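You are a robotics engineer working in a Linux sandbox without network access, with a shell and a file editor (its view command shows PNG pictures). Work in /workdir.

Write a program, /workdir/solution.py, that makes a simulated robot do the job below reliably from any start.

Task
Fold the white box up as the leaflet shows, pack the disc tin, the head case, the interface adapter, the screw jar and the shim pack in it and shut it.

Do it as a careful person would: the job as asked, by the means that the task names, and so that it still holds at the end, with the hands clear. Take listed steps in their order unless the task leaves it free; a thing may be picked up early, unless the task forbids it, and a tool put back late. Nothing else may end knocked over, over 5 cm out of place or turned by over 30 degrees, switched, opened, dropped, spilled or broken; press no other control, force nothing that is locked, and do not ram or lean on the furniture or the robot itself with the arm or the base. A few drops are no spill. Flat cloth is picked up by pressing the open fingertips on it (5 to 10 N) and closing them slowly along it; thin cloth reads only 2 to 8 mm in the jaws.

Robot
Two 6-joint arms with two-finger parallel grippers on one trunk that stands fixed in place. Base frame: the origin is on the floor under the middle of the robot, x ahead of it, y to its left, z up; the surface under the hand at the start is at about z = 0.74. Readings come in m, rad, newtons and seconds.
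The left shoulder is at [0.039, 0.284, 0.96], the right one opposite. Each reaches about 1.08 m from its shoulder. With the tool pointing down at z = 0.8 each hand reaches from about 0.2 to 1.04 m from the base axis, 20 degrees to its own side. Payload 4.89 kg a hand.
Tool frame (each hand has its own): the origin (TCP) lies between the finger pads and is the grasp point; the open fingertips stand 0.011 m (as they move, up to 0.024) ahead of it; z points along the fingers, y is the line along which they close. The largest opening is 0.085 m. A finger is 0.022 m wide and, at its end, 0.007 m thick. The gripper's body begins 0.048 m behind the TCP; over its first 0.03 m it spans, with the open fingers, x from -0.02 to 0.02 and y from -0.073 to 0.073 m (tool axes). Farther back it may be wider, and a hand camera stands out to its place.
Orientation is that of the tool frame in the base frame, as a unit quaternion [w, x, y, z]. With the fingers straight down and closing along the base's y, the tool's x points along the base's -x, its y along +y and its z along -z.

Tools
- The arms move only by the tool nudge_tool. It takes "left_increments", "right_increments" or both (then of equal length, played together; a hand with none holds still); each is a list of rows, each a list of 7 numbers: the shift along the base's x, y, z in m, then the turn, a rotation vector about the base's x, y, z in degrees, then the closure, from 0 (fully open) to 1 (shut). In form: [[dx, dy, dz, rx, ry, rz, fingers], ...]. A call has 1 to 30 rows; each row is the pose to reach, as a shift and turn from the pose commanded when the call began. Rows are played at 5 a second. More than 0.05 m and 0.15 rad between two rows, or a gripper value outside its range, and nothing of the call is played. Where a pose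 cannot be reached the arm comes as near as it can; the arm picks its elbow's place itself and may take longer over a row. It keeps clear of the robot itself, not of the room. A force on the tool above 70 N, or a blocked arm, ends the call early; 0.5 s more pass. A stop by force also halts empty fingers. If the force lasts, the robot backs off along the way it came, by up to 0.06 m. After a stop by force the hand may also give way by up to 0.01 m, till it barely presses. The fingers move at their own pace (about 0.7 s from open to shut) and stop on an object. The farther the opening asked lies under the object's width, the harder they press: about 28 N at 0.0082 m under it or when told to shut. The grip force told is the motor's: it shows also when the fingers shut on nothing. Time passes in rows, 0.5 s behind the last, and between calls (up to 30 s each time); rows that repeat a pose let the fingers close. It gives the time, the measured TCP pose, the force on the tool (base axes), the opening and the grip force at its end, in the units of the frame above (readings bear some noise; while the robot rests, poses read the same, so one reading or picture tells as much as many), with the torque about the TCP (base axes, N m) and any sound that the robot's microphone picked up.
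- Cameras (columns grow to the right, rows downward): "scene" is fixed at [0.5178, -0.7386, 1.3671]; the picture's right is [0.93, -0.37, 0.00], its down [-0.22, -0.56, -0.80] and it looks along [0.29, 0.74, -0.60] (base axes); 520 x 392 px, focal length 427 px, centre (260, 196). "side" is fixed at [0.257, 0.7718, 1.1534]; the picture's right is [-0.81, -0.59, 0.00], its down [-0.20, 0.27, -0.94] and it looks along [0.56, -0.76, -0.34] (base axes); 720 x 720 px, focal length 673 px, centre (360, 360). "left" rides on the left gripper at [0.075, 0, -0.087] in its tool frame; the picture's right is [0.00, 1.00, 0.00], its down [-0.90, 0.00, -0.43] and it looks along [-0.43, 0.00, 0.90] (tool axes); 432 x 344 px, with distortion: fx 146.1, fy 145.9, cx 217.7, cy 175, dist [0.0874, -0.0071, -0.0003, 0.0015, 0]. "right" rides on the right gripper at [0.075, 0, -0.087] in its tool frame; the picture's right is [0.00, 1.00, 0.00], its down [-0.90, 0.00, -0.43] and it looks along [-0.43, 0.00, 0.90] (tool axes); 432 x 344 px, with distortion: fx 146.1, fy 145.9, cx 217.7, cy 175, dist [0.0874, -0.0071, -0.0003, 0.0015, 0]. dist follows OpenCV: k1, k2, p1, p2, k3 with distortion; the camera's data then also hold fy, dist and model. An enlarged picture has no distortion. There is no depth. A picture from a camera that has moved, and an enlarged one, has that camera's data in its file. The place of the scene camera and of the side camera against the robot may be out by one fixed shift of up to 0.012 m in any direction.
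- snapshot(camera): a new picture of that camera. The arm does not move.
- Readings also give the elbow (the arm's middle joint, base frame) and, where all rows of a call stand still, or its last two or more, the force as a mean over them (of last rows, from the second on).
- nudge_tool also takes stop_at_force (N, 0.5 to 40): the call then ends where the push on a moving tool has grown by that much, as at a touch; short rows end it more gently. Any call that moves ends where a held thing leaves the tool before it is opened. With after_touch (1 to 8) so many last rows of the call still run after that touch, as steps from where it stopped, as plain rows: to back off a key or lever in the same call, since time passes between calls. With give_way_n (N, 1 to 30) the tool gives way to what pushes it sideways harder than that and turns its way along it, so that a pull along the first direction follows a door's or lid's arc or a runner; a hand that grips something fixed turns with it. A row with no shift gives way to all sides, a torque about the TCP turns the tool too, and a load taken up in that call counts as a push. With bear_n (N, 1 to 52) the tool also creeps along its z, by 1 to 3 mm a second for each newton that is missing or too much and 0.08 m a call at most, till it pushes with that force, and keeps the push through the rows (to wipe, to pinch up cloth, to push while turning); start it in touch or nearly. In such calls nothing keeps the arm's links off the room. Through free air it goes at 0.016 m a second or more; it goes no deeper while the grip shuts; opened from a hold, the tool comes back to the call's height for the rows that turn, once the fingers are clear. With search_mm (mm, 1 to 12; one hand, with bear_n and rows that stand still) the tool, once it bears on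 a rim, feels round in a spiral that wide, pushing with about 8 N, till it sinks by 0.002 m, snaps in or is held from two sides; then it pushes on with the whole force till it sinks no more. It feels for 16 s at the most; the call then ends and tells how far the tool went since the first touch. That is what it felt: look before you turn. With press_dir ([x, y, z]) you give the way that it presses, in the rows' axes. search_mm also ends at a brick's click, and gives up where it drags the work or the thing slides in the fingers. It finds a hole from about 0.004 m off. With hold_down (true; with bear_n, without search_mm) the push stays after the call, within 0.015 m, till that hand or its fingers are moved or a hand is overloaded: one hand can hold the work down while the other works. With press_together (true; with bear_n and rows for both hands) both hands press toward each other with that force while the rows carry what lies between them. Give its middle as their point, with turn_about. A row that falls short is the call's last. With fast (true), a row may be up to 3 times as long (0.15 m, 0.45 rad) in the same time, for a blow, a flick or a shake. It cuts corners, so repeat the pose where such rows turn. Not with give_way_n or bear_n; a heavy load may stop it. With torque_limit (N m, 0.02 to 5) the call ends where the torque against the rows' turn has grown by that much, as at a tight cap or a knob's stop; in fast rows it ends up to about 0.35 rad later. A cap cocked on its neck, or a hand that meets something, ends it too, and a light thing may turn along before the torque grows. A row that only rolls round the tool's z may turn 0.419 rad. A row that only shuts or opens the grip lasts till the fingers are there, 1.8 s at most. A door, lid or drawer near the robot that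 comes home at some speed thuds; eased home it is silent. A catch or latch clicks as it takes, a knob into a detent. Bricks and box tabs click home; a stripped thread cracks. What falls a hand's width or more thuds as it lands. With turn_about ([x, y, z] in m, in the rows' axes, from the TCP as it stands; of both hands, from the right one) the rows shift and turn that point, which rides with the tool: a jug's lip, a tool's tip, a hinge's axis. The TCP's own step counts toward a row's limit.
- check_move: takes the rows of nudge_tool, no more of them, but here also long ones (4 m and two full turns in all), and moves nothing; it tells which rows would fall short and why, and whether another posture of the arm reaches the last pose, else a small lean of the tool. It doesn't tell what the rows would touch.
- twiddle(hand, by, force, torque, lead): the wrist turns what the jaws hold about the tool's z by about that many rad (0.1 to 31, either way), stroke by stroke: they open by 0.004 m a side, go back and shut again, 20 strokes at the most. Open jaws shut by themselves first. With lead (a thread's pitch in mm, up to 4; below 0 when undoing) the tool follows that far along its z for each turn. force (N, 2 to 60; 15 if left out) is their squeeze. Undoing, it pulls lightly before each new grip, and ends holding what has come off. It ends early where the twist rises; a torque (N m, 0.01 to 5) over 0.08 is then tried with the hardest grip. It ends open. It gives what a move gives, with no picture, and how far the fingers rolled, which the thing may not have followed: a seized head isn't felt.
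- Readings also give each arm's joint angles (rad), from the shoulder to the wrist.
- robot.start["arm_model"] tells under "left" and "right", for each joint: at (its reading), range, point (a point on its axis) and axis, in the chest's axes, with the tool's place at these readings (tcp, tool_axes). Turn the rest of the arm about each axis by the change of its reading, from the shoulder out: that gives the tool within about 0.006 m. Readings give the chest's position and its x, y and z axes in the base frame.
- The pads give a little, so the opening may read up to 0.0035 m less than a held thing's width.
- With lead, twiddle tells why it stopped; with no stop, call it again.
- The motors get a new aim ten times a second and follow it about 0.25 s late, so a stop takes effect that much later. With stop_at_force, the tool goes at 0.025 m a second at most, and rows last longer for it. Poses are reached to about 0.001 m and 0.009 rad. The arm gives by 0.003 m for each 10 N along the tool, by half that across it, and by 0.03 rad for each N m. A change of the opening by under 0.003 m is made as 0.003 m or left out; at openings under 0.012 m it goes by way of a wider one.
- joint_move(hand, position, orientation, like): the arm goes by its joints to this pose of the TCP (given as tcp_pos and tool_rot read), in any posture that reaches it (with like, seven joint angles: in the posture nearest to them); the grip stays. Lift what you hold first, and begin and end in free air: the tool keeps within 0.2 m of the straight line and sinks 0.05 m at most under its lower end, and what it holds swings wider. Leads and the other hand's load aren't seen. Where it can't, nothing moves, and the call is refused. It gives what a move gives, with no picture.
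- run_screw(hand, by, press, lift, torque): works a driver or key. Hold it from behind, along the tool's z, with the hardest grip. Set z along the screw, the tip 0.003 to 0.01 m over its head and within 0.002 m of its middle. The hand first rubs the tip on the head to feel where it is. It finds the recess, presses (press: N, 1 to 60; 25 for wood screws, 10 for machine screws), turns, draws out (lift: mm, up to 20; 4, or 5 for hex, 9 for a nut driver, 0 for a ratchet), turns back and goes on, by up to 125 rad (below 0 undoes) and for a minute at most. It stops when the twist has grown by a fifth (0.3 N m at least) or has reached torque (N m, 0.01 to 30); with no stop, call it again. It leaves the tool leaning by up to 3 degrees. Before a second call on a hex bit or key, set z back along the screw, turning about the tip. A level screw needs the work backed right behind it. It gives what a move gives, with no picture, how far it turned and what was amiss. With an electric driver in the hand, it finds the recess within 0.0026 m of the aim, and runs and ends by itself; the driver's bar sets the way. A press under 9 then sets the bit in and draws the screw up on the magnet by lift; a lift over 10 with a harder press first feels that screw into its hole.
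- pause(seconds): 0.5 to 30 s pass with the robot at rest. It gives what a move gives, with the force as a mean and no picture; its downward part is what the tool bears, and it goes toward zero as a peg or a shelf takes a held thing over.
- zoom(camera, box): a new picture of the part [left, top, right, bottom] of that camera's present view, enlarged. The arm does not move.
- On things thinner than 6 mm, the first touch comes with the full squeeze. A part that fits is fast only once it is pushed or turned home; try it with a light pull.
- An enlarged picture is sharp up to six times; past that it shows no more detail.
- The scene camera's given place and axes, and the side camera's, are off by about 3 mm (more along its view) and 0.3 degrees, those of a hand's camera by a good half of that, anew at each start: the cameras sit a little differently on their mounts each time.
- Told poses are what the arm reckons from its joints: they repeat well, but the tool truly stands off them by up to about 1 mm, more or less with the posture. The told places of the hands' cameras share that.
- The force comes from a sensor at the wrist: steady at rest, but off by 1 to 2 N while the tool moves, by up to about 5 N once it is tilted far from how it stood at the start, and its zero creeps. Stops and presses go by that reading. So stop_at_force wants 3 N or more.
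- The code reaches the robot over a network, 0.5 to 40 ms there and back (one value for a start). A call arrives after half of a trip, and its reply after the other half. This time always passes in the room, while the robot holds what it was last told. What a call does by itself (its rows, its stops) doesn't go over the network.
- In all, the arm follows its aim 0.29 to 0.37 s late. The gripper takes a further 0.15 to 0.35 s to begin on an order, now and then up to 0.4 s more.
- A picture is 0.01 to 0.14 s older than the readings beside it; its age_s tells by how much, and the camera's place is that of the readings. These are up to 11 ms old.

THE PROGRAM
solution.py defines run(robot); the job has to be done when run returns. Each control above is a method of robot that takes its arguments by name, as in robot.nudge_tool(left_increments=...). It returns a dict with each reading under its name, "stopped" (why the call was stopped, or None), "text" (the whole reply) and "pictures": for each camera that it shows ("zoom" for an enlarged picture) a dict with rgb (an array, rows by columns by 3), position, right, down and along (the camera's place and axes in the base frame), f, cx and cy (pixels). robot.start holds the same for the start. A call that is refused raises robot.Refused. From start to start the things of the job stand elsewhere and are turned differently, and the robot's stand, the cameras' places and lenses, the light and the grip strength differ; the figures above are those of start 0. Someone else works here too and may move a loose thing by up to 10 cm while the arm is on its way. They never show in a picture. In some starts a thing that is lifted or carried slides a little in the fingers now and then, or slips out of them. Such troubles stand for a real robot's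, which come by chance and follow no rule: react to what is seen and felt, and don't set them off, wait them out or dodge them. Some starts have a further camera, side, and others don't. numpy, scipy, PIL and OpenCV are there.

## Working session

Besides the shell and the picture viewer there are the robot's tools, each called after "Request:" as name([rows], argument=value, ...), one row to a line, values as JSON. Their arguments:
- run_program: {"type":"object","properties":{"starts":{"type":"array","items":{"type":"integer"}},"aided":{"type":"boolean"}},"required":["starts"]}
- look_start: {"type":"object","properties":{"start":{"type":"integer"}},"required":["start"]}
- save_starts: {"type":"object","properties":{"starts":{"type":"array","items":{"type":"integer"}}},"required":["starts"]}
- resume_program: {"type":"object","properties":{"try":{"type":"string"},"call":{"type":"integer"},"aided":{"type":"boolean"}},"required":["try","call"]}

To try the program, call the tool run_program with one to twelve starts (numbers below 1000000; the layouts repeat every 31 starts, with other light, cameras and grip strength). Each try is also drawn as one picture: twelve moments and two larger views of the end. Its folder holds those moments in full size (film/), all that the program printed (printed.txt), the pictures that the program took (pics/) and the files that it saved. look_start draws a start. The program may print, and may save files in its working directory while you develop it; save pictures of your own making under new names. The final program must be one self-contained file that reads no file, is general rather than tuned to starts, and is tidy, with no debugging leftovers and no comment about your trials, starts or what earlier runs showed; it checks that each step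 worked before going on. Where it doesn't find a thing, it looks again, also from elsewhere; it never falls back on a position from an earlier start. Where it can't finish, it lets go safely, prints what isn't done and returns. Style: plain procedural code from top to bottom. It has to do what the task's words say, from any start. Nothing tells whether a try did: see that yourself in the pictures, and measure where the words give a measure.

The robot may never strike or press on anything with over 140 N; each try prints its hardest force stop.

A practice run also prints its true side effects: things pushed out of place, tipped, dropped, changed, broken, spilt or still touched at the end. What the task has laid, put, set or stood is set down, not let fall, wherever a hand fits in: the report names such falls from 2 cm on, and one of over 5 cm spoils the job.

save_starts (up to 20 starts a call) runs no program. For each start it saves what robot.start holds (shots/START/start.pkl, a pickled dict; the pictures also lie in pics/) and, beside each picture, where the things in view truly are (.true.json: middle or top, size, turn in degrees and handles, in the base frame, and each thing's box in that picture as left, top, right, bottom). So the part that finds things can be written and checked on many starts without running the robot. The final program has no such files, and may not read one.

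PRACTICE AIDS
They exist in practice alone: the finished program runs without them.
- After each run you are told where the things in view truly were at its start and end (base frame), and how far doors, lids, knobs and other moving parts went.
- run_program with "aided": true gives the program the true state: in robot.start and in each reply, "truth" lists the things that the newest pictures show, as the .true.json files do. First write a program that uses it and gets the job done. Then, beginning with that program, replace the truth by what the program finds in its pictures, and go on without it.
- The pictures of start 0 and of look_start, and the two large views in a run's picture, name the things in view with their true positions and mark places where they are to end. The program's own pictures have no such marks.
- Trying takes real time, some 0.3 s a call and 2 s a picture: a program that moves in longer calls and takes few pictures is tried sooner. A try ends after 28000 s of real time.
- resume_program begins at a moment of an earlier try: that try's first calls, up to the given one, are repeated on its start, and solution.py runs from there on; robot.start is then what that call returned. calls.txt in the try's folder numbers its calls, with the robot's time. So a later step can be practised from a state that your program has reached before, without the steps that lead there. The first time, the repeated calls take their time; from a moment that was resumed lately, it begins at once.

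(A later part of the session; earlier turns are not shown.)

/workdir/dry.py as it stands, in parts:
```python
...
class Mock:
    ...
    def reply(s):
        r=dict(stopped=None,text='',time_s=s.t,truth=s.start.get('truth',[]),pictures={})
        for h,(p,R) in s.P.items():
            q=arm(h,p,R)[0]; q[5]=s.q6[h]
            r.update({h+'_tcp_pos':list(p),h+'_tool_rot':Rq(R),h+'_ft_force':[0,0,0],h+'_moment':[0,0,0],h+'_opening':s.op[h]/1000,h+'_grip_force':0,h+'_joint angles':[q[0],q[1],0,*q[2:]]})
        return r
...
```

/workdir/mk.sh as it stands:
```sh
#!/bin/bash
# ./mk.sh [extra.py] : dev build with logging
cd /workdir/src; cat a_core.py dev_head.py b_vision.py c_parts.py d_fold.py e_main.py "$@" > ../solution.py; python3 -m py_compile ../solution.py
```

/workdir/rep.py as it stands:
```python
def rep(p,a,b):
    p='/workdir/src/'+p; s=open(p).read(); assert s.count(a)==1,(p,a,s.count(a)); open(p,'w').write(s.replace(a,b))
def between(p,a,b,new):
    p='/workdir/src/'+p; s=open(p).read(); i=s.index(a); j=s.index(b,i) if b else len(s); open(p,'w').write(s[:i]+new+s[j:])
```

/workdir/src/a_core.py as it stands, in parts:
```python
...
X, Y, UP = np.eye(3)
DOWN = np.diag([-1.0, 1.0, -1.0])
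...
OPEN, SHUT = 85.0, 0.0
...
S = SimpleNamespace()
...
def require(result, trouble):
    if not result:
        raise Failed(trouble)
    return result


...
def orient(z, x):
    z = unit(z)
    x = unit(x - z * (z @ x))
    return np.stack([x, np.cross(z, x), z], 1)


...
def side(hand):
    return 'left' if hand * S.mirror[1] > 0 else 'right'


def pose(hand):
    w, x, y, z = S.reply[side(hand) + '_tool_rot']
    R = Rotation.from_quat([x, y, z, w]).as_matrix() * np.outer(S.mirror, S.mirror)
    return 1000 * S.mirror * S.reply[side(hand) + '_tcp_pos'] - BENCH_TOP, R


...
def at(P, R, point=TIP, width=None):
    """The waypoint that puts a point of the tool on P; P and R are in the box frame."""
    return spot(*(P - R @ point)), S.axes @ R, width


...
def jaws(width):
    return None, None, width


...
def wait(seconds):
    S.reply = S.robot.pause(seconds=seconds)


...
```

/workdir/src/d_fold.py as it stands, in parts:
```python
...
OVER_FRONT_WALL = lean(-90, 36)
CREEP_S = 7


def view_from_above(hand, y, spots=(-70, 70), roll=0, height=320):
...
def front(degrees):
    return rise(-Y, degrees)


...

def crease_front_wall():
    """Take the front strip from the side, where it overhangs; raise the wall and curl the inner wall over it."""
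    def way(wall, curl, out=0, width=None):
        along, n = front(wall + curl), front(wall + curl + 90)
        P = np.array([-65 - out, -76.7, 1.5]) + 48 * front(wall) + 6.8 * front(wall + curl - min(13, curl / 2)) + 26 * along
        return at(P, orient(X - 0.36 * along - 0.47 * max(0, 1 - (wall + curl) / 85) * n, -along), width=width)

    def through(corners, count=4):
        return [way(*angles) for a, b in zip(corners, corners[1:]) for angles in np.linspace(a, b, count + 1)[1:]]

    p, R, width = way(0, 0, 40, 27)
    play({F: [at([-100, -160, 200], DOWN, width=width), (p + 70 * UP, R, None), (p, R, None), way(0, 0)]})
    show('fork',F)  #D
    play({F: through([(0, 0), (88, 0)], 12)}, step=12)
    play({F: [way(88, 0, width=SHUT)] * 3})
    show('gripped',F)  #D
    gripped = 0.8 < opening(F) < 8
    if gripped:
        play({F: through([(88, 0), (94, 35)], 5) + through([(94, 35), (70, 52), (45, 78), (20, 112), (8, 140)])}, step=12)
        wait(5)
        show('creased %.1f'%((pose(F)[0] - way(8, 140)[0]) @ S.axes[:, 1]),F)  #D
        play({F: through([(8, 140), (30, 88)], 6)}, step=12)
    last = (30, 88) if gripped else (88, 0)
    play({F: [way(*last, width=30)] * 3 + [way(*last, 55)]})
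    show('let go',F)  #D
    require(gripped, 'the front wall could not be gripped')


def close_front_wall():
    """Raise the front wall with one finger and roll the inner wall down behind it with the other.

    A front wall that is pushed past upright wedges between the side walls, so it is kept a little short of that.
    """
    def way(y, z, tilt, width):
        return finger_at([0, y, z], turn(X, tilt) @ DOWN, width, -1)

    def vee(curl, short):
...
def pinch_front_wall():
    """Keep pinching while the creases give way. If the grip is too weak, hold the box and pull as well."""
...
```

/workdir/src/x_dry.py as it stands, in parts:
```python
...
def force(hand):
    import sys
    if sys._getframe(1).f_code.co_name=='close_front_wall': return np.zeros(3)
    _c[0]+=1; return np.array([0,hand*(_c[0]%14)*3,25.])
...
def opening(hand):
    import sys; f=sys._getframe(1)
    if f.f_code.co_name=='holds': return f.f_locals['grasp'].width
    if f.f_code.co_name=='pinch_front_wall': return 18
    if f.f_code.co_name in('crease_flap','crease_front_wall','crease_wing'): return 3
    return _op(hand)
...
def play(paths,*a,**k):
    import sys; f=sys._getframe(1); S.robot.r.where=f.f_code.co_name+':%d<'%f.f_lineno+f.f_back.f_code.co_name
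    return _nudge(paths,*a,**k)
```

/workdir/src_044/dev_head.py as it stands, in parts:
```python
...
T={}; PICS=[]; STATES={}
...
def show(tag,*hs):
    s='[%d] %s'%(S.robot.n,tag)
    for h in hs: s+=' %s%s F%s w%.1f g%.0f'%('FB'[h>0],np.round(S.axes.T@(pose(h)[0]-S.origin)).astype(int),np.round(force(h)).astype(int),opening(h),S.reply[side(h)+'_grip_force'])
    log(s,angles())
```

Request:
run_program(starts=[75,78,57,60], aided=true)

```text
start 75: the program ran to its end; ended at 751 s after 434 calls; force stops 0; side effects: none; picture: runs/048_start75/film.png
truly, at the start (base frame, m): white box middle [0.798, 0.004, 0.741], turned -13.0 degrees; disc tin middle [0.863, 0.392, 0.748], turned -70.0 degrees; white box inside top [0.799, 0.006, 0.743], turned -13.0 degrees; head case middle [0.676, 0.203, 0.749], turned -146.0 degrees; interface adapter middle [0.808, -0.273, 0.748], turned 32.0 degrees; screw jar middle [0.74, -0.213, 0.75], turned -174.0 degrees; shim pack middle [0.86, -0.347, 0.748], turned -61.0 degrees; white box left back ear middle [0.712, 0.126, 0.741], turned to 0.0 degrees (shut 90.0, open 0.0); white box left lid wing middle [0.744, 0.22, 0.741], turned to 0.0 degrees (shut 90.0, open 0.0); white box left side middle [0.69, 0.028, 0.741], turned to 0.0 degrees (shut 90.0, open 0.0); white box left front ear middle [0.668, -0.072, 0.741], turned to -0.0 degrees (shut 90.0, open 0.0); white box inner wall middle [0.765, -0.147, 0.741], turned to 0.0 degrees (shut 90.0, open 0.0); white box wall top middle [0.771, -0.121, 0.741], turned to -0.0 degrees (shut 90.0, open 0.0); white box front wall middle [0.777, -0.094, 0.741], turned to -0.0 degrees (shut 90.0, open 0.0); white box lid middle [0.841, 0.196, 0.741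], turned to 0.0 degrees (shut 90.0, open 0.0); white box back wall middle [0.82, 0.102, 0.741], turned to -0.0 degrees (shut 90.0, open 0.0)
truly, at the end (base frame, m): white box middle [0.749, -0.006, 0.741], turned -1.0 degrees; disc tin middle [0.714, -0.03, 0.751], turned 21.0 degrees; white box inside top [0.749, -0.005, 0.743], turned -1.0 degrees; head case middle [0.788, -0.038, 0.752], turned -1.0 degrees; interface adapter middle [0.797, 0.021, 0.751], turned 89.0 degrees; screw jar middle [0.703, 0.022, 0.753], turned -106.0 degrees; shim pack middle [0.751, 0.021, 0.751], turned 89.0 degrees; white box left front ear middle [0.69, -0.079, 0.766], turned to 89.6 degrees (shut 90.0, open 0.0); white box wall top middle [0.747, -0.08, 0.789], turned to 91.6 degrees (shut 90.0, open 0.0); white box left back ear middle [0.69, 0.064, 0.766], turned to 97.1 degrees (shut 90.0, open 0.0); white box front wall middle [0.747, -0.083, 0.766], turned to 89.4 degrees (shut 90.0, open 0.0); white box inner wall middle [0.748, -0.076, 0.766], turned to 87.6 degrees (shut 90.0, open 0.0); white box lid flap middle [0.748, -0.07, 0.764], turned to 98.0 degrees (shut 90.0, open 0.0); white box back wall middle [0.75, 0.07, 0.766], turned to 90.7 degrees (shut 90.0, open 0.0)
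truly, parts that move: white box left back ear turns from 90 (shut) to 0 (open) degrees: 0 at the start, -5.3 to 165.9 on the way, 97.1 at the end; white box left lid wing turns from 90 (shut) to 0 (open) degrees: 0 at the start, -7.6 to 94.2 on the way, 87.8 at the end; white box left side turns from 90 (shut) to 0 (open) degrees: 0 at the start, 0 to 137.1 on the way, 89.8 at the end; white box left front ear turns from 90 (shut) to 0 (open) degrees: -0 at the start, -5.3 to 147 on the way, 89.6 at the end; white box inner wall turns from 90 (shut) to 0 (open) degrees: 0 at the start, 0 to 108.9 on the way, 87.6 at the end; white box wall top turns from 90 (shut) to 0 (open) degrees: -0 at the start, -0 to 126.3 on the way, 91.6 at the end; white box front wall turns from 90 (shut) to 0 (open) degrees: -0 at the start, -0 to 90.3 on the way, 89.4 at the end; white box lid turns from 90 (shut) to 0 (open) degrees: 0 at the start, -1.1 to 91.8 on the way, 91.8 at the end

start 78: the program ran to its end; ended at 355 s after 231 calls; force stops 0; side effects: none; picture: runs/048_start78/film.png
truly, at the start (base frame, m): white box middle [0.82, 0.006, 0.741], turned 10.0 degrees; disc tin middle [0.719, 0.375, 0.748], turned 39.0 degrees; white box inside top [0.82, 0.008, 0.743], turned 10.0 degrees; head case middle [0.834, 0.415, 0.749], turned -157.0 degrees; interface adapter middle [0.982, -0.255, 0.748], turned -51.0 degrees; screw jar middle [0.878, -0.317, 0.75], turned -51.0 degrees; shim pack middle [0.731, -0.227, 0.748], turned 157.0 degrees; white box left lid wing middle [0.687, 0.186, 0.741], turned to 0.0 degrees (shut 90.0, open 0.0); white box left back ear middle [0.694, 0.086, 0.741], turned to 0.0 degrees (shut 90.0, open 0.0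); white box lid flap middle [0.771, 0.289, 0.741], turned to 0.0 degrees (shut 90.0, open 0.0); white box lid middle [0.787, 0.2, 0.741], turned to 0.0 degrees (shut 90.0, open 0.0); white box back wall middle [0.803, 0.106, 0.741], turned to -0.0 degrees (shut 90.0, open 0.0); white box left side middle [0.711, -0.013, 0.741], turned to 0.0 degrees (shut 90.0, open 0.0); white box right lid wing middle [0.885, 0.22, 0.741], turned to 0.0 degrees (shut 90.0, open 0.0)
truly, at the end (base frame, m): white box middle [0.689, 0.067, 0.742], turned -1.0 degrees; disc tin middle [0.72, 0.401, 0.748], turned 41.0 degrees; white box inside top [0.69, 0.069, 0.743], turned -1.0 degrees; head case middle [0.834, 0.415, 0.749], turned -157.0 degrees; interface adapter middle [0.982, -0.255, 0.748], turned -51.0 degrees; screw jar middle [0.878, -0.317, 0.75], turned -51.0 degrees; shim pack middle [0.76, -0.339, 0.748], turned -180.0 degrees; white box left lid wing middle [0.593, 0.268, 0.742], turned to 0.0 degrees (shut 90.0, open 0.0); white box lid flap middle [0.695, 0.354, 0.742], turned to 0.0 degrees (shut 90.0, open 0.0); white box lid middle [0.694, 0.263, 0.741], turned to 0.1 degrees (shut 90.0, open 0.0); white box left back ear middle [0.627, 0.139, 0.77], turned to 96.2 degrees (shut 90.0, open 0.0); white box back wall middle [0.692, 0.168, 0.742], turned to -0.1 degrees (shut 90.0, open 0.0); white box right lid wing middle [0.794, 0.264, 0.742], turned to 0.0 degrees (shut 90.0, open 0.0); white box right back ear middle [0.755, 0.137, 0.77], turned to 94.4 degrees (shut 90.0, open 0.0); white box left side middle [0.599, 0.069, 0.765], turned to 80.7 degrees (shut 90.0, open 0.0); white box inner wall middle [0.687, -0.05, 0.779], turned to 74.3 degrees (shut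 90.0, open 0.0)
truly, parts that move: white box left lid wing turns from 90 (shut) to 0 (open) degrees: 0 at the start, 0 to 0 on the way, 0 at the end; white box left back ear turns from 90 (shut) to 0 (open) degrees: 0 at the start, -4.5 to 165 on the way, 96.2 at the end; white box lid flap turns from 90 (shut) to 0 (open) degrees: 0 at the start, -0.1 to 0 on the way, 0 at the end; white box lid turns from 90 (shut) to 0 (open) degrees: 0 at the start, -0.1 to 0.1 on the way, 0.1 at the end; white box back wall turns from 90 (shut) to 0 (open) degrees: -0 at the start, -1.5 to 0.2 on the way, -0.1 at the end; white box left side turns from 90 (shut) to 0 (open) degrees: 0 at the start, 0 to 136.7 on the way, 80.7 at the end; white box right lid wing turns from 90 (shut) to 0 (open) degrees: 0 at the start, 0 to 0 on the way, 0 at the end; white box left front ear turns from 90 (shut) to 0 (open) degrees: -0 at the start, -4.5 to 148.3 on the way, 84.1 at the end
Stopped: the box was lost from sight. Not done: fold the box, pack the screw jar, pack the shim pack, pack the interface adapter, pack the disc tin, pack the head case, shut the box.

start 57: the program ran to its end; ended at 396 s after 252 calls; force stops 0; side effects: none; picture: runs/048_start57/film.png
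truly, at the start (base frame, m): white box middle [0.816, -0.19, 0.741], turned 25.0 degrees; disc tin middle [0.958, 0.242, 0.748], turned -180.0 degrees; white box inside top [0.816, -0.188, 0.743], turned 25.0 degrees; head case middle [0.734, 0.215, 0.749], turned -101.0 degrees; interface adapter middle [0.801, -0.464, 0.748], turned 138.0 degrees; screw jar middle [1.024, -0.166, 0.75], turned -92.0 degrees; shim pack middle [0.906, -0.434, 0.748], turned 12.0 degrees; white box lid flap middle [0.694, 0.07, 0.741], turned to 0.0 degrees (shut 90.0, open 0.0); white box left lid wing middle [0.641, -0.052, 0.741], turned to 0.0 degrees (shut 90.0, open 0.0); white box left front ear middle [0.76, -0.329, 0.741], turned to -0.0 degrees (shut 90.0, open 0.0); white box lid middle [0.733, -0.012, 0.741], turned to -0.0 degrees (shut 90.0, open 0.0); white box left side middle [0.716, -0.237, 0.741], turned to 0.0 degrees (shut 90.0, open 0.0); white box left back ear middle [0.674, -0.146, 0.741], turned to 0.0 degrees (shut 90.0, open 0.0); white box wall top middle [0.871, -0.306, 0.741], turned to -0.0 degrees (shut 90.0, open 0.0); white box front wall middle [0.859, -0.281, 0.741], turned to -0.0 degrees (shut 90.0, open 0.0); white box inner wall middle [0.882, -0.33, 0.741], turned to 0.0 degrees (shut 90.0, open 0.0)
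truly, at the end (base frame, m): white box middle [0.695, 0.066, 0.742], turned -3.0 degrees; disc tin middle [0.76, 0.397, 0.748], turned -170.0 degrees; white box inside top [0.695, 0.068, 0.743], turned -3.0 degrees; head case middle [0.847, 0.345, 0.749], turned -90.0 degrees; interface adapter middle [0.801, -0.464, 0.748], turned 138.0 degrees; screw jar middle [0.706, -0.391, 0.75], turned -107.0 degrees; shim pack middle [0.906, -0.434, 0.748], turned 12.0 degrees; white box left lid wing middle [0.607, 0.271, 0.741], turned to -0.0 degrees (shut 90.0, open 0.0); white box lid flap middle [0.712, 0.353, 0.742], turned to 0.0 degrees (shut 90.0, open 0.0); white box lid middle [0.707, 0.262, 0.741], turned to 0.1 degrees (shut 90.0, open 0.0); white box left back ear middle [0.636, 0.14, 0.769], turned to 95.9 degrees (shut 90.0, open 0.0); white box back wall middle [0.701, 0.166, 0.742], turned to -0.1 degrees (shut 90.0, open 0.0); white box right lid wing middle [0.807, 0.259, 0.742], turned to 0.1 degrees (shut 90.0, open 0.0); white box left side middle [0.605, 0.071, 0.765], turned to 80.8 degrees (shut 90.0, open 0.0); white box right back ear middle [0.763, 0.134, 0.77], turned to 93.1 degrees (shut 90.0, open 0.0); white box inner wall middle [0.688, -0.052, 0.783], turned to 61.8 degrees (shut 90.0, open 0.0)
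truly, parts that move: white box lid flap turns from 90 (shut) to 0 (open) degrees: 0 at the start, 0 to 0 on the way, 0 at the end; white box left lid wing turns from 90 (shut) to 0 (open) degrees: 0 at the start, 0 to 0 on the way, -0 at the end; white box left front ear turns from 90 (shut) to 0 (open) degrees: -0 at the start, -4.8 to 145.7 on the way, 80.1 at the end; white box lid turns from 90 (shut) to 0 (open) degrees: -0 at the start, -0.1 to 0.4 on the way, 0.1 at the end; white box left side turns from 90 (shut) to 0 (open) degrees: 0 at the start, -0.1 to 136.8 on the way, 80.8 at the end; white box left back ear turns from 90 (shut) to 0 (open) degrees: 0 at the start, -4.8 to 164.5 on the way, 95.9 at the end; white box wall top turns from 90 (shut) to 0 (open) degrees: -0 at the start, -0 to 59.4 on the way, 32.2 at the end; white box front wall turns from 90 (shut) to 0 (open) degrees: -0 at the start, -0 to 90.6 on the way, 17 at the end
Stopped: the box was lost from sight. Not done: fold the box, pack the screw jar, pack the shim pack, pack the interface adapter, pack the disc tin, pack the head case, shut the box.

start 60: the program ran to its end; ended at 743 s after 417 calls; force stops 0; side effects: none; picture: runs/048_start60/film.png
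truly, at the start (base frame, m): white box middle [0.842, -0.098, 0.741], turned 27.0 degrees; disc tin middle [0.709, 0.296, 0.748], turned -55.0 degrees; white box inside top [0.841, -0.097, 0.743], turned 27.0 degrees; head case middle [0.885, 0.333, 0.749], turned -77.0 degrees; interface adapter middle [0.715, -0.316, 0.748], turned 132.0 degrees; screw jar middle [0.871, -0.371, 0.75], turned -128.0 degrees; shim pack middle [0.698, -0.226, 0.748], turned -84.0 degrees; white box lid flap middle [0.712, 0.158, 0.741], turned to 0.0 degrees (shut 90.0, open 0.0); white box left front ear middle [0.79, -0.24, 0.741], turned to -0.0 degrees (shut 90.0, open 0.0); white box left side middle [0.744, -0.148, 0.741], turned to 0.0 degrees (shut 90.0, open 0.0); white box left lid wing middle [0.663, 0.034, 0.741], turned to 0.0 degrees (shut 90.0, open 0.0); white box lid middle [0.753, 0.077, 0.741], turned to 0.0 degrees (shut 90.0, open 0.0); white box left back ear middle [0.698, -0.059, 0.741], turned to 0.0 degrees (shut 90.0, open 0.0); white box front wall middle [0.888, -0.188, 0.741], turned to -0.0 degrees (shut 90.0, open 0.0); white box wall top middle [0.9, -0.213, 0.741], turned to -0.0 degrees (shut 90.0, open 0.0); white box inner wall middle [0.912, -0.237, 0.741], turned to 0.0 degrees (shut 90.0, open 0.0)
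truly, at the end (base frame, m): white box middle [0.75, -0.006, 0.741], turned -1.0 degrees; disc tin middle [0.717, -0.028, 0.751], turned 47.0 degrees; white box inside top [0.751, -0.004, 0.743], turned -1.0 degrees; head case middle [0.788, -0.039, 0.752], turned -2.0 degrees; interface adapter middle [0.799, 0.016, 0.751], turned -91.0 degrees; screw jar middle [0.706, 0.023, 0.753], turned -41.0 degrees; shim pack middle [0.753, 0.023, 0.751], turned -92.0 degrees; white box left front ear middle [0.692, -0.078, 0.766], turned to 89.6 degrees (shut 90.0, open 0.0); white box wall top middle [0.749, -0.079, 0.79], turned to 90.4 degrees (shut 90.0, open 0.0); white box left back ear middle [0.692, 0.065, 0.765], turned to 96.9 degrees (shut 90.0, open 0.0); white box front wall middle [0.749, -0.082, 0.766], turned to 89.4 degrees (shut 90.0, open 0.0); white box inner wall middle [0.749, -0.075, 0.766], turned to 88.8 degrees (shut 90.0, open 0.0); white box back wall middle [0.752, 0.071, 0.766], turned to 90.7 degrees (shut 90.0, open 0.0); white box lid flap middle [0.749, -0.069, 0.764], turned to 97.0 degrees (shut 90.0, open 0.0)
truly, parts that move: white box lid flap turns from 90 (shut) to 0 (open) degrees: 0 at the start, 0 to 163.9 on the way, 97 at the end; white box left front ear turns from 90 (shut) to 0 (open) degrees: -0 at the start, -4.1 to 146.9 on the way, 89.6 at the end; white box left side turns from 90 (shut) to 0 (open) degrees: 0 at the start, 0 to 136.5 on the way, 89.9 at the end; white box left lid wing turns from 90 (shut) to 0 (open) degrees: 0 at the start, -7 to 94.6 on the way, 87.8 at the end; white box lid turns from 90 (shut) to 0 (open) degrees: 0 at the start, -1.5 to 92 on the way, 92 at the end; white box left back ear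 turns from 90 (shut) to 0 (open) degrees: 0 at the start, -4.1 to 165.7 on the way, 96.9 at the end; white box front wall turns from 90 (shut) to 0 (open) degrees: -0 at the start, -0 to 89.9 on the way, 89.4 at the end; white box wall top turns from 90 (shut) to 0 (open) degrees: -0 at the start, -0 to 124.4 on the way, 90.4 at the end
```

```bash
cd /workdir; python3 dig.py 048 | cut -c1-600; for s in 78 57; do echo == $s; sed -n '/fork/,$p' runs/048_start$s/log.txt | cut -c1-170 | head -40; done
```

```text
048_start57 surveys 3 | clamp 4 | crease 10/67 | nest 83 | closeFz 13,13,14,12,8 | pinch w9.1 g13,w9.1 g13 | squeeze 8 | top  | flapabove  | flapdownFz  | wingF  | seat  | pushmax 0 | low -0.4,0.7,-0.2 | err x0.1..1.6 y-0.7..0.3 | brown  | short 0 | edge 632.1]
      FAILED the box was lost from sight
048_start60 surveys 3 | clamp 4 | crease 81/8 | nest 86,83 | closeFz 4,7,19,2,5,4,6,8 | pinch w9.2 g22,w9.2 g22 | squeeze 0 | top 90 | flapabove 69,70 | flapdownFz 2,3 | wingF 6.6 | seat 83/83/57 | pushmax 7 | low 0.3,0.1,4.0,3.5,4.7,3.6,3.8 | err x-1.0..2.2 y-1.1..0.3 | brown -0.03,-0.01 | short 0 | edge 631.]
048_start75 surveys 3 | clamp 4 | crease 82/6 | nest 86,83 | closeFz 5,8,26,4,6,5,6,0 | pinch w17.7 g21,w9.2 g16 | squeeze 0 | top 92 | flapabove 69,69 | flapdownFz 3,4 | wingF 8.7 | seat 84/84/57 | pushmax 7 | low 0.4,0.2,3.7,3.0,3.9,3.3,2.6 | err x-1.4..2.4 y-1.9..-0.5 | brown -0.03,-0.04 | short 0 | edge 629.1]
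      [26] missed screw jar F[ -11 -225   30] F[0 1 0] w0.0 g22 [798   4 -13] t0 
048_start78 surveys 3 | clamp 4 | crease 11/68 | nest 84,75 | closeFz 13,36,1,5,5,7,7 | pinch w9.3 g16,w9.3 g16 | squeeze 8 | top  | flapabove  | flapdownFz  | wingF  | seat  | pushmax 0 | low 0.4 | err x-0.8..0.3 y-0.3..0.4 | brown  | short 0 | edge 630.9]
      FAILED the box was lost from sight
== 78
[175] fork F[ -85 -165   12] F[0 1 1] w26.7 g0 [686   1   1] t0 
[177] gripped F[-88 -80  90] F[ 0 -1  2] w2.8 g30 [686   1   1] t0 FrWa 88
[179] creased -5.0 F[-89 -95  33] F[ -5 -15   8] w3.1 g31 [687   3   0] t0 FrWa 13,InWa 118,WaTo 19
[181] let go F[-140  -96   59] F[0 1 1] w30.1 g0 [687   4   0] t0 FrWa 36,InWa 68,WaTo 11
[184] nested F[  0 -82  65] F[-2 -2  3] w41.8 g2 [687   4   0] t0 FrWa 84,InWa 68,WaTo 7
[185] close 80 F[  1 -74  67] F[-2  3 13] w40.0 g6 [687   4   0] t0 FrWa 90,InWa 73,WaTo 7
[186] close 100 F[  0 -70  70] F[-6  7 36] w38.1 g14 [687   3   0] t0 FrWa 92,InWa 77,WaTo 9
[188] nested F[ -2 -85  60] F[-1 -1  0] w42.8 g1 [687   3   0] t0 FrWa 75,InWa 85,WaTo 10
[189] close 80 F[  0 -76  62] F[-1 -1  1] w38.1 g0 [687   3   0] t0 FrWa 84,InWa 88,WaTo 10
[190] close 100 F[  1 -71  59] F[-1  3  5] w36.0 g2 [687   3   0] t0 FrWa 87,InWa 101,WaTo 11
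[191] close 120 F[  0 -68  54] F[1 2 5] w33.5 g2 [687   3   0] t0 FrWa 90,InWa 114,WaTo 16
[192] close 129 F[  0 -66  50] F[-1  2  7] w33.5 g2 [687   3   0] t0 FrWa 90,InWa 115,WaTo 18
[193] close 140 F[  0 -62  44] F[0 1 7] w31.6 g3 [687   3   0] t0 FrWa 90,InWa 117,WaTo 25
[194] low F[  0 -61  26] F[0 5 3] w31.3 g3 B[22 47 28] F[ 1  4 26] w0.0 g25 [687   3   0] t0 FrWa 90,InWa 120,WaTo 27
[200] pinched F[  0 -75  33] F[ 0  0 -1] w9.3 g16 [687   0   1] t1 FrWa 90,InWa 120,WaTo 59
[200] pinch end F[  0 -75  33] F[ 0  0 -1] w9.3 g16 [687   0   1] t1 FrWa 90,InWa 120,WaTo 59
[206] relocated [686.2  14.9   0.8] 90 [687  15   1] t0 FrWa 51,InWa 75,WaTo 32
[210] squeeze 0 F[   0 -102   29] F[-2 -1  1] w0.0 g28 B[  0 -43  31] F[ 0  2 -1] w0.0 g28 [695  62  -3] t1 FrWa 3,InWa 81,WaTo 34
[211] squeeze 0 F[   0 -100   28] F[-1 -2  1] w0.0 g28 B[  0 -46  31] F[0 1 0] w0.0 g29 [695  65  -3] t1 InWa 81,WaTo 34
[212] squeeze 0 F[  0 -99  28] F[-1 -1  0] w0.0 g28 B[  0 -49  32] F[-1  1  0] w0.0 g29 [695  66  -3] t1 FrWa 3,InWa 80,WaTo 34
[213] squeeze 0 F[  0 -98  28] F[-1 -2 -1] w0.0 g29 B[  1 -52  31] F[1 1 2] w0.0 g29 [695  67  -3] t1 InWa 78,WaTo 33
[214] squeeze 0 F[  1 -97  29] F[-1 -4 -1] w0.0 g26 B[  0 -55  32] F[-1  3  2] w0.0 g28 [694  69  -3] t1 InWa 75,WaTo 31
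[215] squeeze 0 F[  1 -97  29] F[ 2 -7  0] w0.0 g26 B[  0 -56  32] F[-3 10  3] w0.0 g26 [694  69  -3] t1 InWa 76,WaTo 29
[216] squeeze 0 F[  1 -99  29] F[  3 -15   0] w0.0 g26 B[  0 -58  31] F[-3 18  5] w0.0 g27 [692  67  -2] t1 InWa 77,WaTo 27
[217] squeeze 0 F[   1 -101   28] F[  5 -26   0] w0.0 g26 B[  0 -60  32] F[-6 31  7] w0.0 g26 [690  66  -1] t1 InWa 78,WaTo 26
FAILED the box was lost from sight
[231] end [689  67  -1] t0 FrWa 14,InWa 74,WaTo 30
== 57
[200] fork F[ -85 -165   11] F[1 0 1] w26.8 g0 [688   1   1] t0 
[202] gripped F[-88 -80  90] F[ 2 -2  2] w3.1 g23 [688   1   1] t0 FrWa 87
[204] creased -5.2 F[-89 -96  33] F[ -2 -17   6] w3.1 g23 [689   3  -1] t0 FrWa 12,InWa 116,WaTo 22
[206] let go F[-140  -96   59] F[2 0 0] w29.9 g0 [689   3  -1] t0 FrWa 35,InWa 67,WaTo 10
[209] nested F[  0 -82  64] F[-3 -3  3] w42.4 g1 [689   3  -1] t0 FrWa 83,InWa 69,WaTo 9
[210] close 80 F[  1 -75  66] F[-1  1 13] w40.3 g5 [689   3  -1] t0 FrWa 89,InWa 77,WaTo 8
[211] close 100 F[  1 -72  58] F[ 1  0 13] w35.1 g3 [689   3  -1] t0 FrWa 90,InWa 101,WaTo 15
[212] close 120 F[  0 -67  55] F[ 1  1 14] w32.5 g4 [689   3  -1] t0 FrWa 91,InWa 107,WaTo 22
[213] close 129 F[ -1 -66  49] F[ 2  3 12] w32.5 g4 [689   3  -1] t0 FrWa 89,InWa 111,WaTo 27
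[214] close 140 F[  0 -61  41] F[2 3 8] w32.5 g3 [689   3  -1] t0 FrWa 89,InWa 113,WaTo 32
[215] low F[  0 -61  26] F[0 7 5] w34.3 g4 B[22 48 29] F[ 0  4 25] w0.0 g18 [689   3  -1] t0 FrWa 90,InWa 119,WaTo 26
[221] pinched F[  0 -76  33] F[ 1  0 -1] w9.1 g13 [688  -2   1] t0 FrWa 90,InWa 120,WaTo 59
[221] pinch end F[  0 -76  33] F[ 1  0 -1] w9.1 g13 [688  -2   1] t0 FrWa 90,InWa 120,WaTo 59
[227] relocated [688.1  11.3   0.7] 93 [688  11   1] t0 FrWa 51,InWa 73,WaTo 32
[231] squeeze 0 F[   0 -102   28] F[-1 -2  2] w0.0 g22 B[  0 -44  31] F[0 1 2] w0.0 g21 [698  63  -4] t0 FrWa 7,InWa 75,WaTo 33
[232] squeeze 0 F[   0 -100   28] F[-1 -1  2] w0.0 g22 B[  0 -46  31] F[0 1 1] w0.0 g21 [698  65  -4] t0 FrWa 8,InWa 74,WaTo 32
[233] squeeze 0 F[   0 -100   28] F[-2 -3  1] w0.0 g23 B[  0 -48  32] F[0 2 4] w0.0 g18 [698  65  -4] t0 FrWa 8,InWa 72,WaTo 32
[234] squeeze 0 F[  1 -99  29] F[ 0 -6  1] w0.0 g18 B[  0 -52  32] F[0 4 5] w0.0 g18 [698  65  -4] t0 FrWa 8,InWa 66,WaTo 32
[235] squeeze 0 F[  0 -97  28] F[ 0 -7  2] w0.0 g17 B[  0 -55  32] F[0 5 5] w0.0 g18 [697  67  -4] t0 FrWa 6,InWa 62,WaTo 33
[236] squeeze 0 F[  0 -97  27] F[ -1 -10   2] w0.0 g18 B[  0 -55  31] F[-1 12  7] w0.0 g17 [697  67  -4] t0 FrWa 6,InWa 62,WaTo 33
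[237] squeeze 0 F[  1 -99  28] F[  0 -19   0] w0.0 g18 B[  1 -58  32] F[-1 22  8] w0.0 g18 [696  65  -3] t0 FrWa 6,InWa 62,WaTo 32
[238] squeeze 0 F[   1 -100   28] F[  1 -32  -3] w0.0 g18 B[  1 -60  31] F[-2 35 11] w0.0 g18 [696  64  -3] t0 FrWa 6,InWa 62,WaTo 32
FAILED the box was lost from sight
[252] end [695  66  -3] t0 FrWa 17,InWa 62,WaTo 32
```

```bash
cd /workdir; cat res.py; sed -n '170,180p' runs/048_start78/calls.txt | cut -c1-120; grep -n -B4 fork runs/048_start78/log.txt | cut -c1-200; grep -n -B2 fork runs/048_start57/log.txt | cut -c1-200; for r in 044 045 048; do grep -h "creased" runs/${r}_*/log.txt | cut -c1-140; done
```

```text
"""res.py RUN CALL body.py : dev build that restores the state of a run at a call and runs body() from src/body.py"""
import sys,pickle,base64,zlib,os,subprocess,numpy as np
run,call=sys.argv[1],int(sys.argv[2]); d='/workdir/runs/'+run
if os.path.exists(d+'/states.pkl'): st=pickle.load(open(d+'/states.pkl','rb'))[call]
else:
    e=[e for e in pickle.load(open(d+'/pics.pkl','rb')) if e['n']<=call][-1]; st=dict(mirror=e['state'][0],box=e['state'][1])
open('/workdir/src/_res.py','w').write('''
import base64,zlib
def run(robot):
    S.robot, S.reply, S.mirror, S.clicks = robot, robot.start, np.ones(3), 0
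    S.width = {name: 1000*robot.start[name+'_opening'] for name in ('left', 'right')}
    S.mount = {name: np.zeros(6) for name in S.width}; S.bench_colour = {name: np.zeros(2) for name in S.width}; S.parts={}; S.tag='res'
    vars(S).update(pickle.loads(zlib.decompress(base64.b64decode(%r))))
    set_box(*S.box); S.robot=Spy(robot)
    try: body()
    except Failed as e: log('FAILED',e)
    finally: dump()
    show('end')
'''%base64.b64encode(zlib.compress(pickle.dumps(st))))
subprocess.run(['/workdir/mk.sh','_res.py',*sys.argv[3:]])
170 246.1 s nudge_tool
171 247.1 s pause
172 247.1 s snapshot
173 247.2 s zoom
174 247.2 s zoom
175 251.7 s nudge_tool
176 254.8 s nudge_tool
177 256.7 s nudge_tool
178 261.6 s nudge_tool
179 267.1 s pause
180 269.2 s nudge_tool
45-[168] ear F[-55 -45  40] F[1 0 0] w0.0 g29 [686   1   1] t0 LeBaEa 97,LeFrEa 148,LeSi 79,RiBaEa 94,RiFrEa 83,RiSi 77
46-[174] relocated [685.7   1.2   0.9] 67 [686   1   1] t0 LeBaEa 97,LeFrEa 84,LeSi 78,RiBaEa 94,RiFrEa 83,RiSi 77
47-   brown? (52, -73, 46) [0.08, 0.09, 0.1]
48-   brown? (-52, -73, 46) [0.06, 0.08, 0.11]
49:[175] fork F[ -85 -165   12] F[0 1 1] w26.7 g0 [686   1   1] t0 
55-   brown? (52, -73, 46) [0.12, 0.14, 0.16]
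56-   brown? (-52, -73, 46) [0.11, 0.12, 0.16]
57:[200] fork F[ -85 -165   11] F[1 0 1] w26.8 g0 [688   1   1] t0 
[198] creased F[-88 -89  31] F[1 5 4] w3.2 g23 [639   2   1] t0 FrWa 7,InWa 11,WaTo 129
[228] creased F[-88 -90  32] F[-1 -1  2] w2.8 g34 [640   1   1] t0 FrWa 9,InWa 12,WaTo 127
[205] creased F[-88 -91  31] F[ 2 -7  6] w3.2 g31 [638   1   1] t0 FrWa 8,InWa 11,WaTo 128
[205] creased F[-88 -89  31] F[-4  1  2] w2.9 g35 [637   1   0] t0 FrWa 7,InWa 11,WaTo 130
[204] creased F[-87 -90  31] F[-3 -1  1] w2.9 g30 [637   0   1] t0 FrWa 8,InWa 10,WaTo 130
[198] creased F[-88 -91  31] F[ 0 -1  4] w2.9 g22 [641   1   0] t0 FrWa 7,InWa 30,WaTo 111
[180] creased F[-88 -90  32] F[0 1 1] w2.8 g28 [638   1   1] t0 FrWa 8,InWa 17,WaTo 123
[193] creased F[-88 -90  32] F[-5 -4  2] w2.7 g25 [636  -2   1] t0 FrWa 8,InWa 11,WaTo 129
[193] creased F[-87 -90  31] F[3 4 3] w3.2 g35 [634   0   1] t0 FrWa 7,InWa 15,WaTo 125
[220] creased F[-89 -96  33] F[ -5 -20   7] w3.2 g22 [639   3   0] t0 FrWa 13,InWa 115,WaTo 22
[233] creased F[-87 -90  32] F[ 2 -3  1] w3.1 g23 [685   1   1] t0 FrWa 8,InWa 20,WaTo 119
[192] creased F[-87 -91  33] F[0 0 2] w2.9 g16 [637   1   0] t0 FrWa 9,InWa 17,WaTo 121
[283] creased F[-88 -91  32] F[-3  3  4] w3.2 g25 [689   0   1] t0 FrWa 7,InWa 12,WaTo 129
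[192] creased F[-88 -90  32] F[0 1 5] w3.2 g20 [636   0   1] t0 FrWa 8,InWa 17,WaTo 122
[204] creased F[-88 -97  33] F[ -1 -18   7] w3.2 g19 [640   1   0] t0 FrWa 13,InWa 116,WaTo 21
[236] creased F[-88 -90  32] F[1 3 2] w3.2 g39 [639   0   1] t0 FrWa 8,InWa 12,WaTo 128
[204] creased -5.2 F[-89 -96  33] F[ -2 -17   6] w3.1 g23 [689   3  -1] t0 FrWa 12,InWa 116,WaTo 22
[192] creased 1.2 F[-87 -89  32] F[ 1 -2  0] w2.7 g24 [688   0   0] t0 FrWa 8,InWa 16,WaTo 124
[204] creased 0.7 F[-87 -90  31] F[0 0 0] w2.8 g22 [685   1   1] t0 FrWa 8,InWa 14,WaTo 126
[179] creased -5.0 F[-89 -95  33] F[ -5 -15   8] w3.1 g31 [687   3   0] t0 FrWa 13,InWa 118,WaTo 19
```

```bash
cd /workdir; cat > src/x1.py <<'EOF'
def way(wall, curl, s=26, inner=None, press=0, out=0, width=None):
    along, n = front(wall + curl), front(wall + curl + 90)
    inner = min(13, curl / 2) if inner is None else inner
    P = np.array([-65 - out, -76.7, 1.5]) + (48-press) * front(wall) + 6.8 * front(wall + curl - inner) + s * along
    return at(P, orient(X - 0.36 * along - 0.47 * max(0, 1 - (wall + curl) / 85) * n, -along), width=width)
def mom(tag):
    wait(0.5)
    f=force(F)-S.f0; m=-S.axes.T@(S.mirror*S.reply[side(F)+'_moment'])*1000*(-S.mirror[1])-S.m0
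    a=[T['white box '+k]['now'] for k in('front wall','wall top','inner wall')]
    p=S.axes.T@(pose(F)[0]-S.origin)
    h=[np.array([0,-76.7,1.5])]; h.append(h[0]+48*front(a[0])); h.append(h[1]+6.8*front(a[0]+a[1]))
    show(tag+' M '+str(np.round([(m+np.cross(p-q,f))[0] for q in h]))+' C %.1f'%(f@front(a[0])),F)
def body():
    S.hide=('back','ear','side')
    p, R, width = way(0, 0, out=40, width=27)
    play({F: [at([-100, -160, 200], DOWN, width=width), (p + 70 * UP, R, None), (p, R, None), way(0, 0)]})
    play({F: [way(w,0) for w in np.linspace(0,88,13)[1:]]}, step=12)
    play({F: [way(w,0,width=wd) for w,wd in ((80,20),(70,14),(60,9),(50,9))]}, step=12)
    play({F: [way(50,0,s) for s in (19,12,6.5)]}, step=12)
    wait(0.5); S.f0=force(F); S.m0=-S.axes.T@(S.mirror*S.reply[side(F)+'_moment'])*1000*(-S.mirror[1])
    play({F: [jaws(SHUT)]*3})
    mom('grip')
    for c in range(8,65,8):
        play({F: [way(50+c/6,c,6.5,0)]}); mom('curl %d'%c)
    play({F: [jaws(9)]*3+[way(60,60,s,0) for s in (13,20,26)]+[jaws(SHUT)]*3}); mom('regrip')
    for w,c in ((52,69),(45,78),(37,89),(28,100),(20,112),(14,126),(8,140)):
        play({F: [way(w,c)]}); mom('curl %d'%c)
    wait(5)
    play({F: [way(w,c) for w,c in np.linspace((8,140),(30,88),7)[1:]]}, step=12)
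    play({F: [way(30,88, width=30)] * 3 + [way(30,88,out=55)]})
    show('let go',F)
EOF
python3 res.py 048_start78 174 x1.py
```

```text
(no output)
```

Request:
resume_program(try="048_start78", call=174, aided=true)

```text
start 78: the program ran to its end; ended at 306 s after 42 calls; force stops 0; side effects: kit box is still touched; picture: runs/049_start78/film.png
truly, at the start (base frame, m): white box middle [0.82, 0.006, 0.741], turned 10.0 degrees; disc tin middle [0.719, 0.375, 0.748], turned 39.0 degrees; white box inside top [0.82, 0.008, 0.743], turned 10.0 degrees; head case middle [0.834, 0.415, 0.749], turned -157.0 degrees; interface adapter middle [0.982, -0.255, 0.748], turned -51.0 degrees; screw jar middle [0.878, -0.317, 0.75], turned -51.0 degrees; shim pack middle [0.731, -0.227, 0.748], turned 157.0 degrees; white box left lid wing middle [0.687, 0.186, 0.741], turned to 0.0 degrees (shut 90.0, open 0.0); white box left back ear middle [0.694, 0.086, 0.741], turned to 0.0 degrees (shut 90.0, open 0.0); white box lid flap middle [0.771, 0.289, 0.741], turned to 0.0 degrees (shut 90.0, open 0.0); white box lid middle [0.787, 0.2, 0.741], turned to 0.0 degrees (shut 90.0, open 0.0); white box back wall middle [0.803, 0.106, 0.741], turned to -0.0 degrees (shut 90.0, open 0.0); white box left side middle [0.711, -0.013, 0.741], turned to 0.0 degrees (shut 90.0, open 0.0); white box right lid wing middle [0.885, 0.22, 0.741], turned to 0.0 degrees (shut 90.0, open 0.0)
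truly, at the end (base frame, m): white box middle [0.687, 0.002, 0.741], turned 0.0 degrees; disc tin middle [0.719, 0.375, 0.748], turned 39.0 degrees; white box inside top [0.687, 0.004, 0.743], turned 0.0 degrees; head case middle [0.834, 0.415, 0.749], turned -157.0 degrees; interface adapter middle [0.982, -0.255, 0.748], turned -51.0 degrees; screw jar middle [0.878, -0.317, 0.75], turned -51.0 degrees; shim pack middle [0.76, -0.339, 0.748], turned -180.0 degrees; white box right back ear middle [0.753, 0.074, 0.771], turned to 94.4 degrees (shut 90.0, open 0.0); white box back wall middle [0.687, 0.103, 0.741], turned to 0.2 degrees (shut 90.0, open 0.0); white box right side middle [0.779, 0.002, 0.765], turned to 77.0 degrees (shut 90.0, open 0.0); white box left front ear middle [0.624, -0.074, 0.771], turned to 84.3 degrees (shut 90.0, open 0.0); white box left back ear middle [0.622, 0.072, 0.77], turned to 96.5 degrees (shut 90.0, open 0.0); white box left side middle [0.595, 0.002, 0.765], turned to 77.9 degrees (shut 90.0, open 0.0); white box right front ear middle [0.751, -0.074, 0.771], turned to 83.3 degrees (shut 90.0, open 0.0); white box inner wall middle [0.687, -0.103, 0.796], turned to 5.3 degrees (shut 90.0, open 0.0); white box front wall middle [0.687, -0.095, 0.755], turned to 33.1 degrees (shut 90.0, open 0.0)
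truly, parts that move: white box left lid wing turns from 90 (shut) to 0 (open) degrees: 0 at the start, 0 to 0 on the way, 0 at the end; white box left back ear turns from 90 (shut) to 0 (open) degrees: 0 at the start, -4.5 to 165 on the way, 96.5 at the end; white box lid flap turns from 90 (shut) to 0 (open) degrees: 0 at the start, -0.1 to 0 on the way, -0.1 at the end; white box lid turns from 90 (shut) to 0 (open) degrees: 0 at the start, -0.1 to 0.1 on the way, -0.1 at the end; white box back wall turns from 90 (shut) to 0 (open) degrees: -0 at the start, -0.6 to 0.8 on the way, 0.2 at the end; white box left side turns from 90 (shut) to 0 (open) degrees: 0 at the start, 0 to 136.7 on the way, 77.9 at the end; white box right lid wing turns from 90 (shut) to 0 (open) degrees: 0 at the start, 0 to 0 on the way, 0 at the end; white box left front ear turns from 90 (shut) to 0 (open) degrees: -0 at the start, -4.5 to 148.3 on the way, 84.3 at the end
```

```bash
cd /workdir; cat $(ls -d runs/* | tail -1)/log.txt | cut -c1-170
```

```text
[7] grip M [-217.  -71.  -50.] C -1.1 F[ -87 -118   57] F[2 3 1] w5.9 g34 [686   1   1] t0 FrWa 52,InWa -2
[9] curl 8 M [35. 59. 64.] C -5.3 F[ -88 -114   59] F[ 1  3 -3] w5.6 g33 [686   1   1] t0 FrWa 54,WaTo 2
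[11] curl 16 M [ 44. 103. 116.] C -5.4 F[ -88 -112   60] F[ 1  4 -3] w4.3 g33 [686   1   1] t0 FrWa 55,InWa 6,WaTo 7
[13] curl 24 M [ 25. 168. 194.] C -4.1 F[ -88 -108   62] F[ 1  5 -1] w3.7 g31 [686   1   1] t0 FrWa 56,InWa 8,WaTo 13
[15] curl 32 M [ 38. 174. 202.] C -4.4 F[ -87 -105   63] F[ 1  5 -2] w3.7 g32 [686   1   1] t0 FrWa 57,InWa 10,WaTo 20
[17] curl 40 M [ 56. 189. 218.] C -3.6 F[ -87 -101   63] F[ 3  4 -1] w3.7 g31 [687   1   1] t0 FrWa 58,InWa 10,WaTo 29
[19] curl 48 M [ 52. 195. 216.] C -1.3 F[-87 -96  63] F[5 3 1] w3.7 g32 [686   1   1] t0 FrWa 60,InWa 10,WaTo 37
[21] curl 56 M [ 49. 193. 216.] C -1.6 F[-87 -92  62] F[5 3 1] w3.7 g31 [686   1   1] t0 FrWa 60,InWa 10,WaTo 45
[23] curl 64 M [115. 242. 250.] C 0.4 F[-88 -88  61] F[4 2 2] w3.7 g31 [686   1   1] t0 FrWa 62,InWa 10,WaTo 53
[25] regrip M [ 71. 226. 246.] C -0.8 F[-88 -80  77] F[2 3 1] w3.1 g31 [686   1   1] t0 FrWa 65,InWa 11,WaTo 43
[27] curl 69 M [ -7. 192. 221.] C -2.0 F[-88 -86  75] F[1 4 1] w3.1 g31 [687   1   1] t1 FrWa 58,InWa 13,WaTo 48
[29] curl 78 M [ 11. 258. 293.] C -2.6 F[-87 -90  70] F[3 6 2] w3.1 g31 [687   0   1] t0 FrWa 52,InWa 18,WaTo 52
[31] curl 89 M [ 15. 213. 240.] C -2.3 F[-87 -93  65] F[3 4 2] w3.1 g31 [687   0   1] t0 FrWa 46,InWa 20,WaTo 59
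[33] curl 100 M [-50. 157. 164.] C 0.4 F[-87 -97  59] F[4 2 4] w2.8 g31 [687   0   1] t0 FrWa 37,InWa 20,WaTo 70
[35] curl 112 M [ -2. 218. 169.] C 7.1 F[-87 -98  50] F[ 4 -4  8] w3.1 g30 [687   0   1] t0 FrWa 27,InWa 15,WaTo 91
[37] curl 126 M [ 31. 272. 179.] C 12.7 F[-88 -95  41] F[  1 -10  10] w3.1 g30 [687   1   1] t0 FrWa 20,InWa 10,WaTo 111
[39] curl 140 M [ 38. 260. 158.] C 15.6 F[-89 -92  31] F[ -2 -14   8] w3.1 g30 [687   2   0] t0 FrWa 13,InWa 8,WaTo 128
[42] let go F[-141  -99   61] F[1 1 1] w30.1 g0 [687   2   0] t0 FrWa 33,InWa 5,WaTo 78
[42] end [687   2   0] t0 FrWa 33,InWa 5,WaTo 78
```

```bash
cd /workdir; cat > /tmp/e.py <<'EOF'
from rep import *
between('d_fold.py','def crease_front_wall(','def close_front_wall(','''def strip_way(wall, curl, reach=26, out=0, width=None):
    """The jaws on the inner wall, from the overhanging side, with the front wall raised and the rest curled over."""
    along, n = front(wall + curl), front(wall + curl + 90)
    P = np.array([-65 - out, -76.7, 1.5]) + 48 * front(wall) + 6.8 * front(wall + curl - min(13, curl / 6)) + reach * along
    return at(P, orient(X - 0.36 * along - 0.47 * max(0, 1 - (wall + curl) / 56) * n, -along), width=width)


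def strip_path(*corners, width=None):
    """Waypoints through corners of (wall, curl) or (wall, curl, reach)."""
    return [strip_way(*point, width=width) for a, b in zip(corners, corners[1:])
            for point in np.linspace(a, b, int(max(abs(np.subtract(b, a))) / 7.5) + 2)[1:]]


def grip_strip():
    play({F: [jaws(SHUT)] * 4})
    show('gripped',F)  #D
    require(0.8 < opening(F) < 8, 'the front wall could not be gripped')


def crease_front_wall():
    """Take the front strip where it overhangs, raise the wall and curl the inner wall over it.

    Either of the two creases at the wall's top may take the whole bend, so the jaws cover the inner one at first.
    """
    p, R, width = strip_way(0, 0, out=40, width=27)
    play({F: [at([-100, -160, 200], DOWN, width=width), (p + 70 * UP, R, None), (p, R, None), strip_way(0, 0)]})
    show('fork',F)  #D
    play({F: strip_path((0, 0), (50, 0)) + strip_path((50, 0, 26), (92, 0, 26), (70, 0, 26), (56, 0, COVER), width=13)}, step=12)
    grip_strip()
    play({F: strip_path((56, 0, COVER), (62, 68, COVER), (60, 50, COVER))}, step=12)
    show('covered',F)  #D
    play({F: [jaws(13)] * 2 + strip_path((60, 50, COVER), (60, 50, 26))}, step=12)
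    grip_strip()
    play({F: strip_path((60, 50), (45, 78), (20, 112), (8, 140))}, step=12)
    wait(5)
    show('creased %.1f'%((pose(F)[0] - strip_way(8, 140)[0]) @ S.axes[:, 1]),F)  #D
    play({F: strip_path((8, 140), (30, 88)) + [jaws(30)] * 3 + [strip_way(30, 88, out=55)]}, step=20)
    show('let go',F)  #D


''')
rep('d_fold.py','CREEP_S = 7\n','CREEP_S = 7\nCOVER = 6.5\n')
EOF
python3 /tmp/e.py; sed -i "s/in('crease_flap','crease_front_wall','crease_wing')/in('crease_flap','grip_strip','crease_wing')/" src/x_dry.py; ./mk.sh x_dry.py; (EDGE=630 python3 dry.py 16;  python3 dry.py 0 1) 2>&1 | grep -v "'l reach': [89]}" | cut -c1-200 | tail -30
cat > src/x1.py <<'EOF'
def body():
    global COVER
    COVER=6.5
    S.hide=('back','ear','side')
    crease_front_wall(); close_front_wall(); pinch_front_wall()
EOF
python3 res.py 048_start78 174 x1.py
```

```text
layout 16
  aside shim pack [ 731. -227.  157.]
call 77 fold_ear:1072<fold_ears rows 21 {'hands': 10}
calls 337 time 687
layout 0
  aside screw jar [638. 291. -75.]
call 53 fold_far_side:1018<fold_sides rows 16 {'r reach': 9}
call 77 fold_ear:1072<fold_ears rows 21 {'hands': 6}
call 79 fold_ear:1075<fold_ears rows 9 {'hands': 9}
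call 99 crease_front_wall:1130<fold_box rows 19 {'l joint4': 2}
call 100 crease_front_wall:1132<fold_box rows 19 {'l joint4': 9}
calls 338 time 686
layout 1
  aside shim pack [ 614. -242.   46.]
  aside head case [949. 269.  97.]
call 88 fold_ear:1072<fold_ears rows 21 {'hands': 10}
call 110 crease_front_wall:1130<fold_box rows 19 {'r joint4': 2}
call 111 crease_front_wall:1132<fold_box rows 19 {'r joint4': 9}
calls 357 time 707
```

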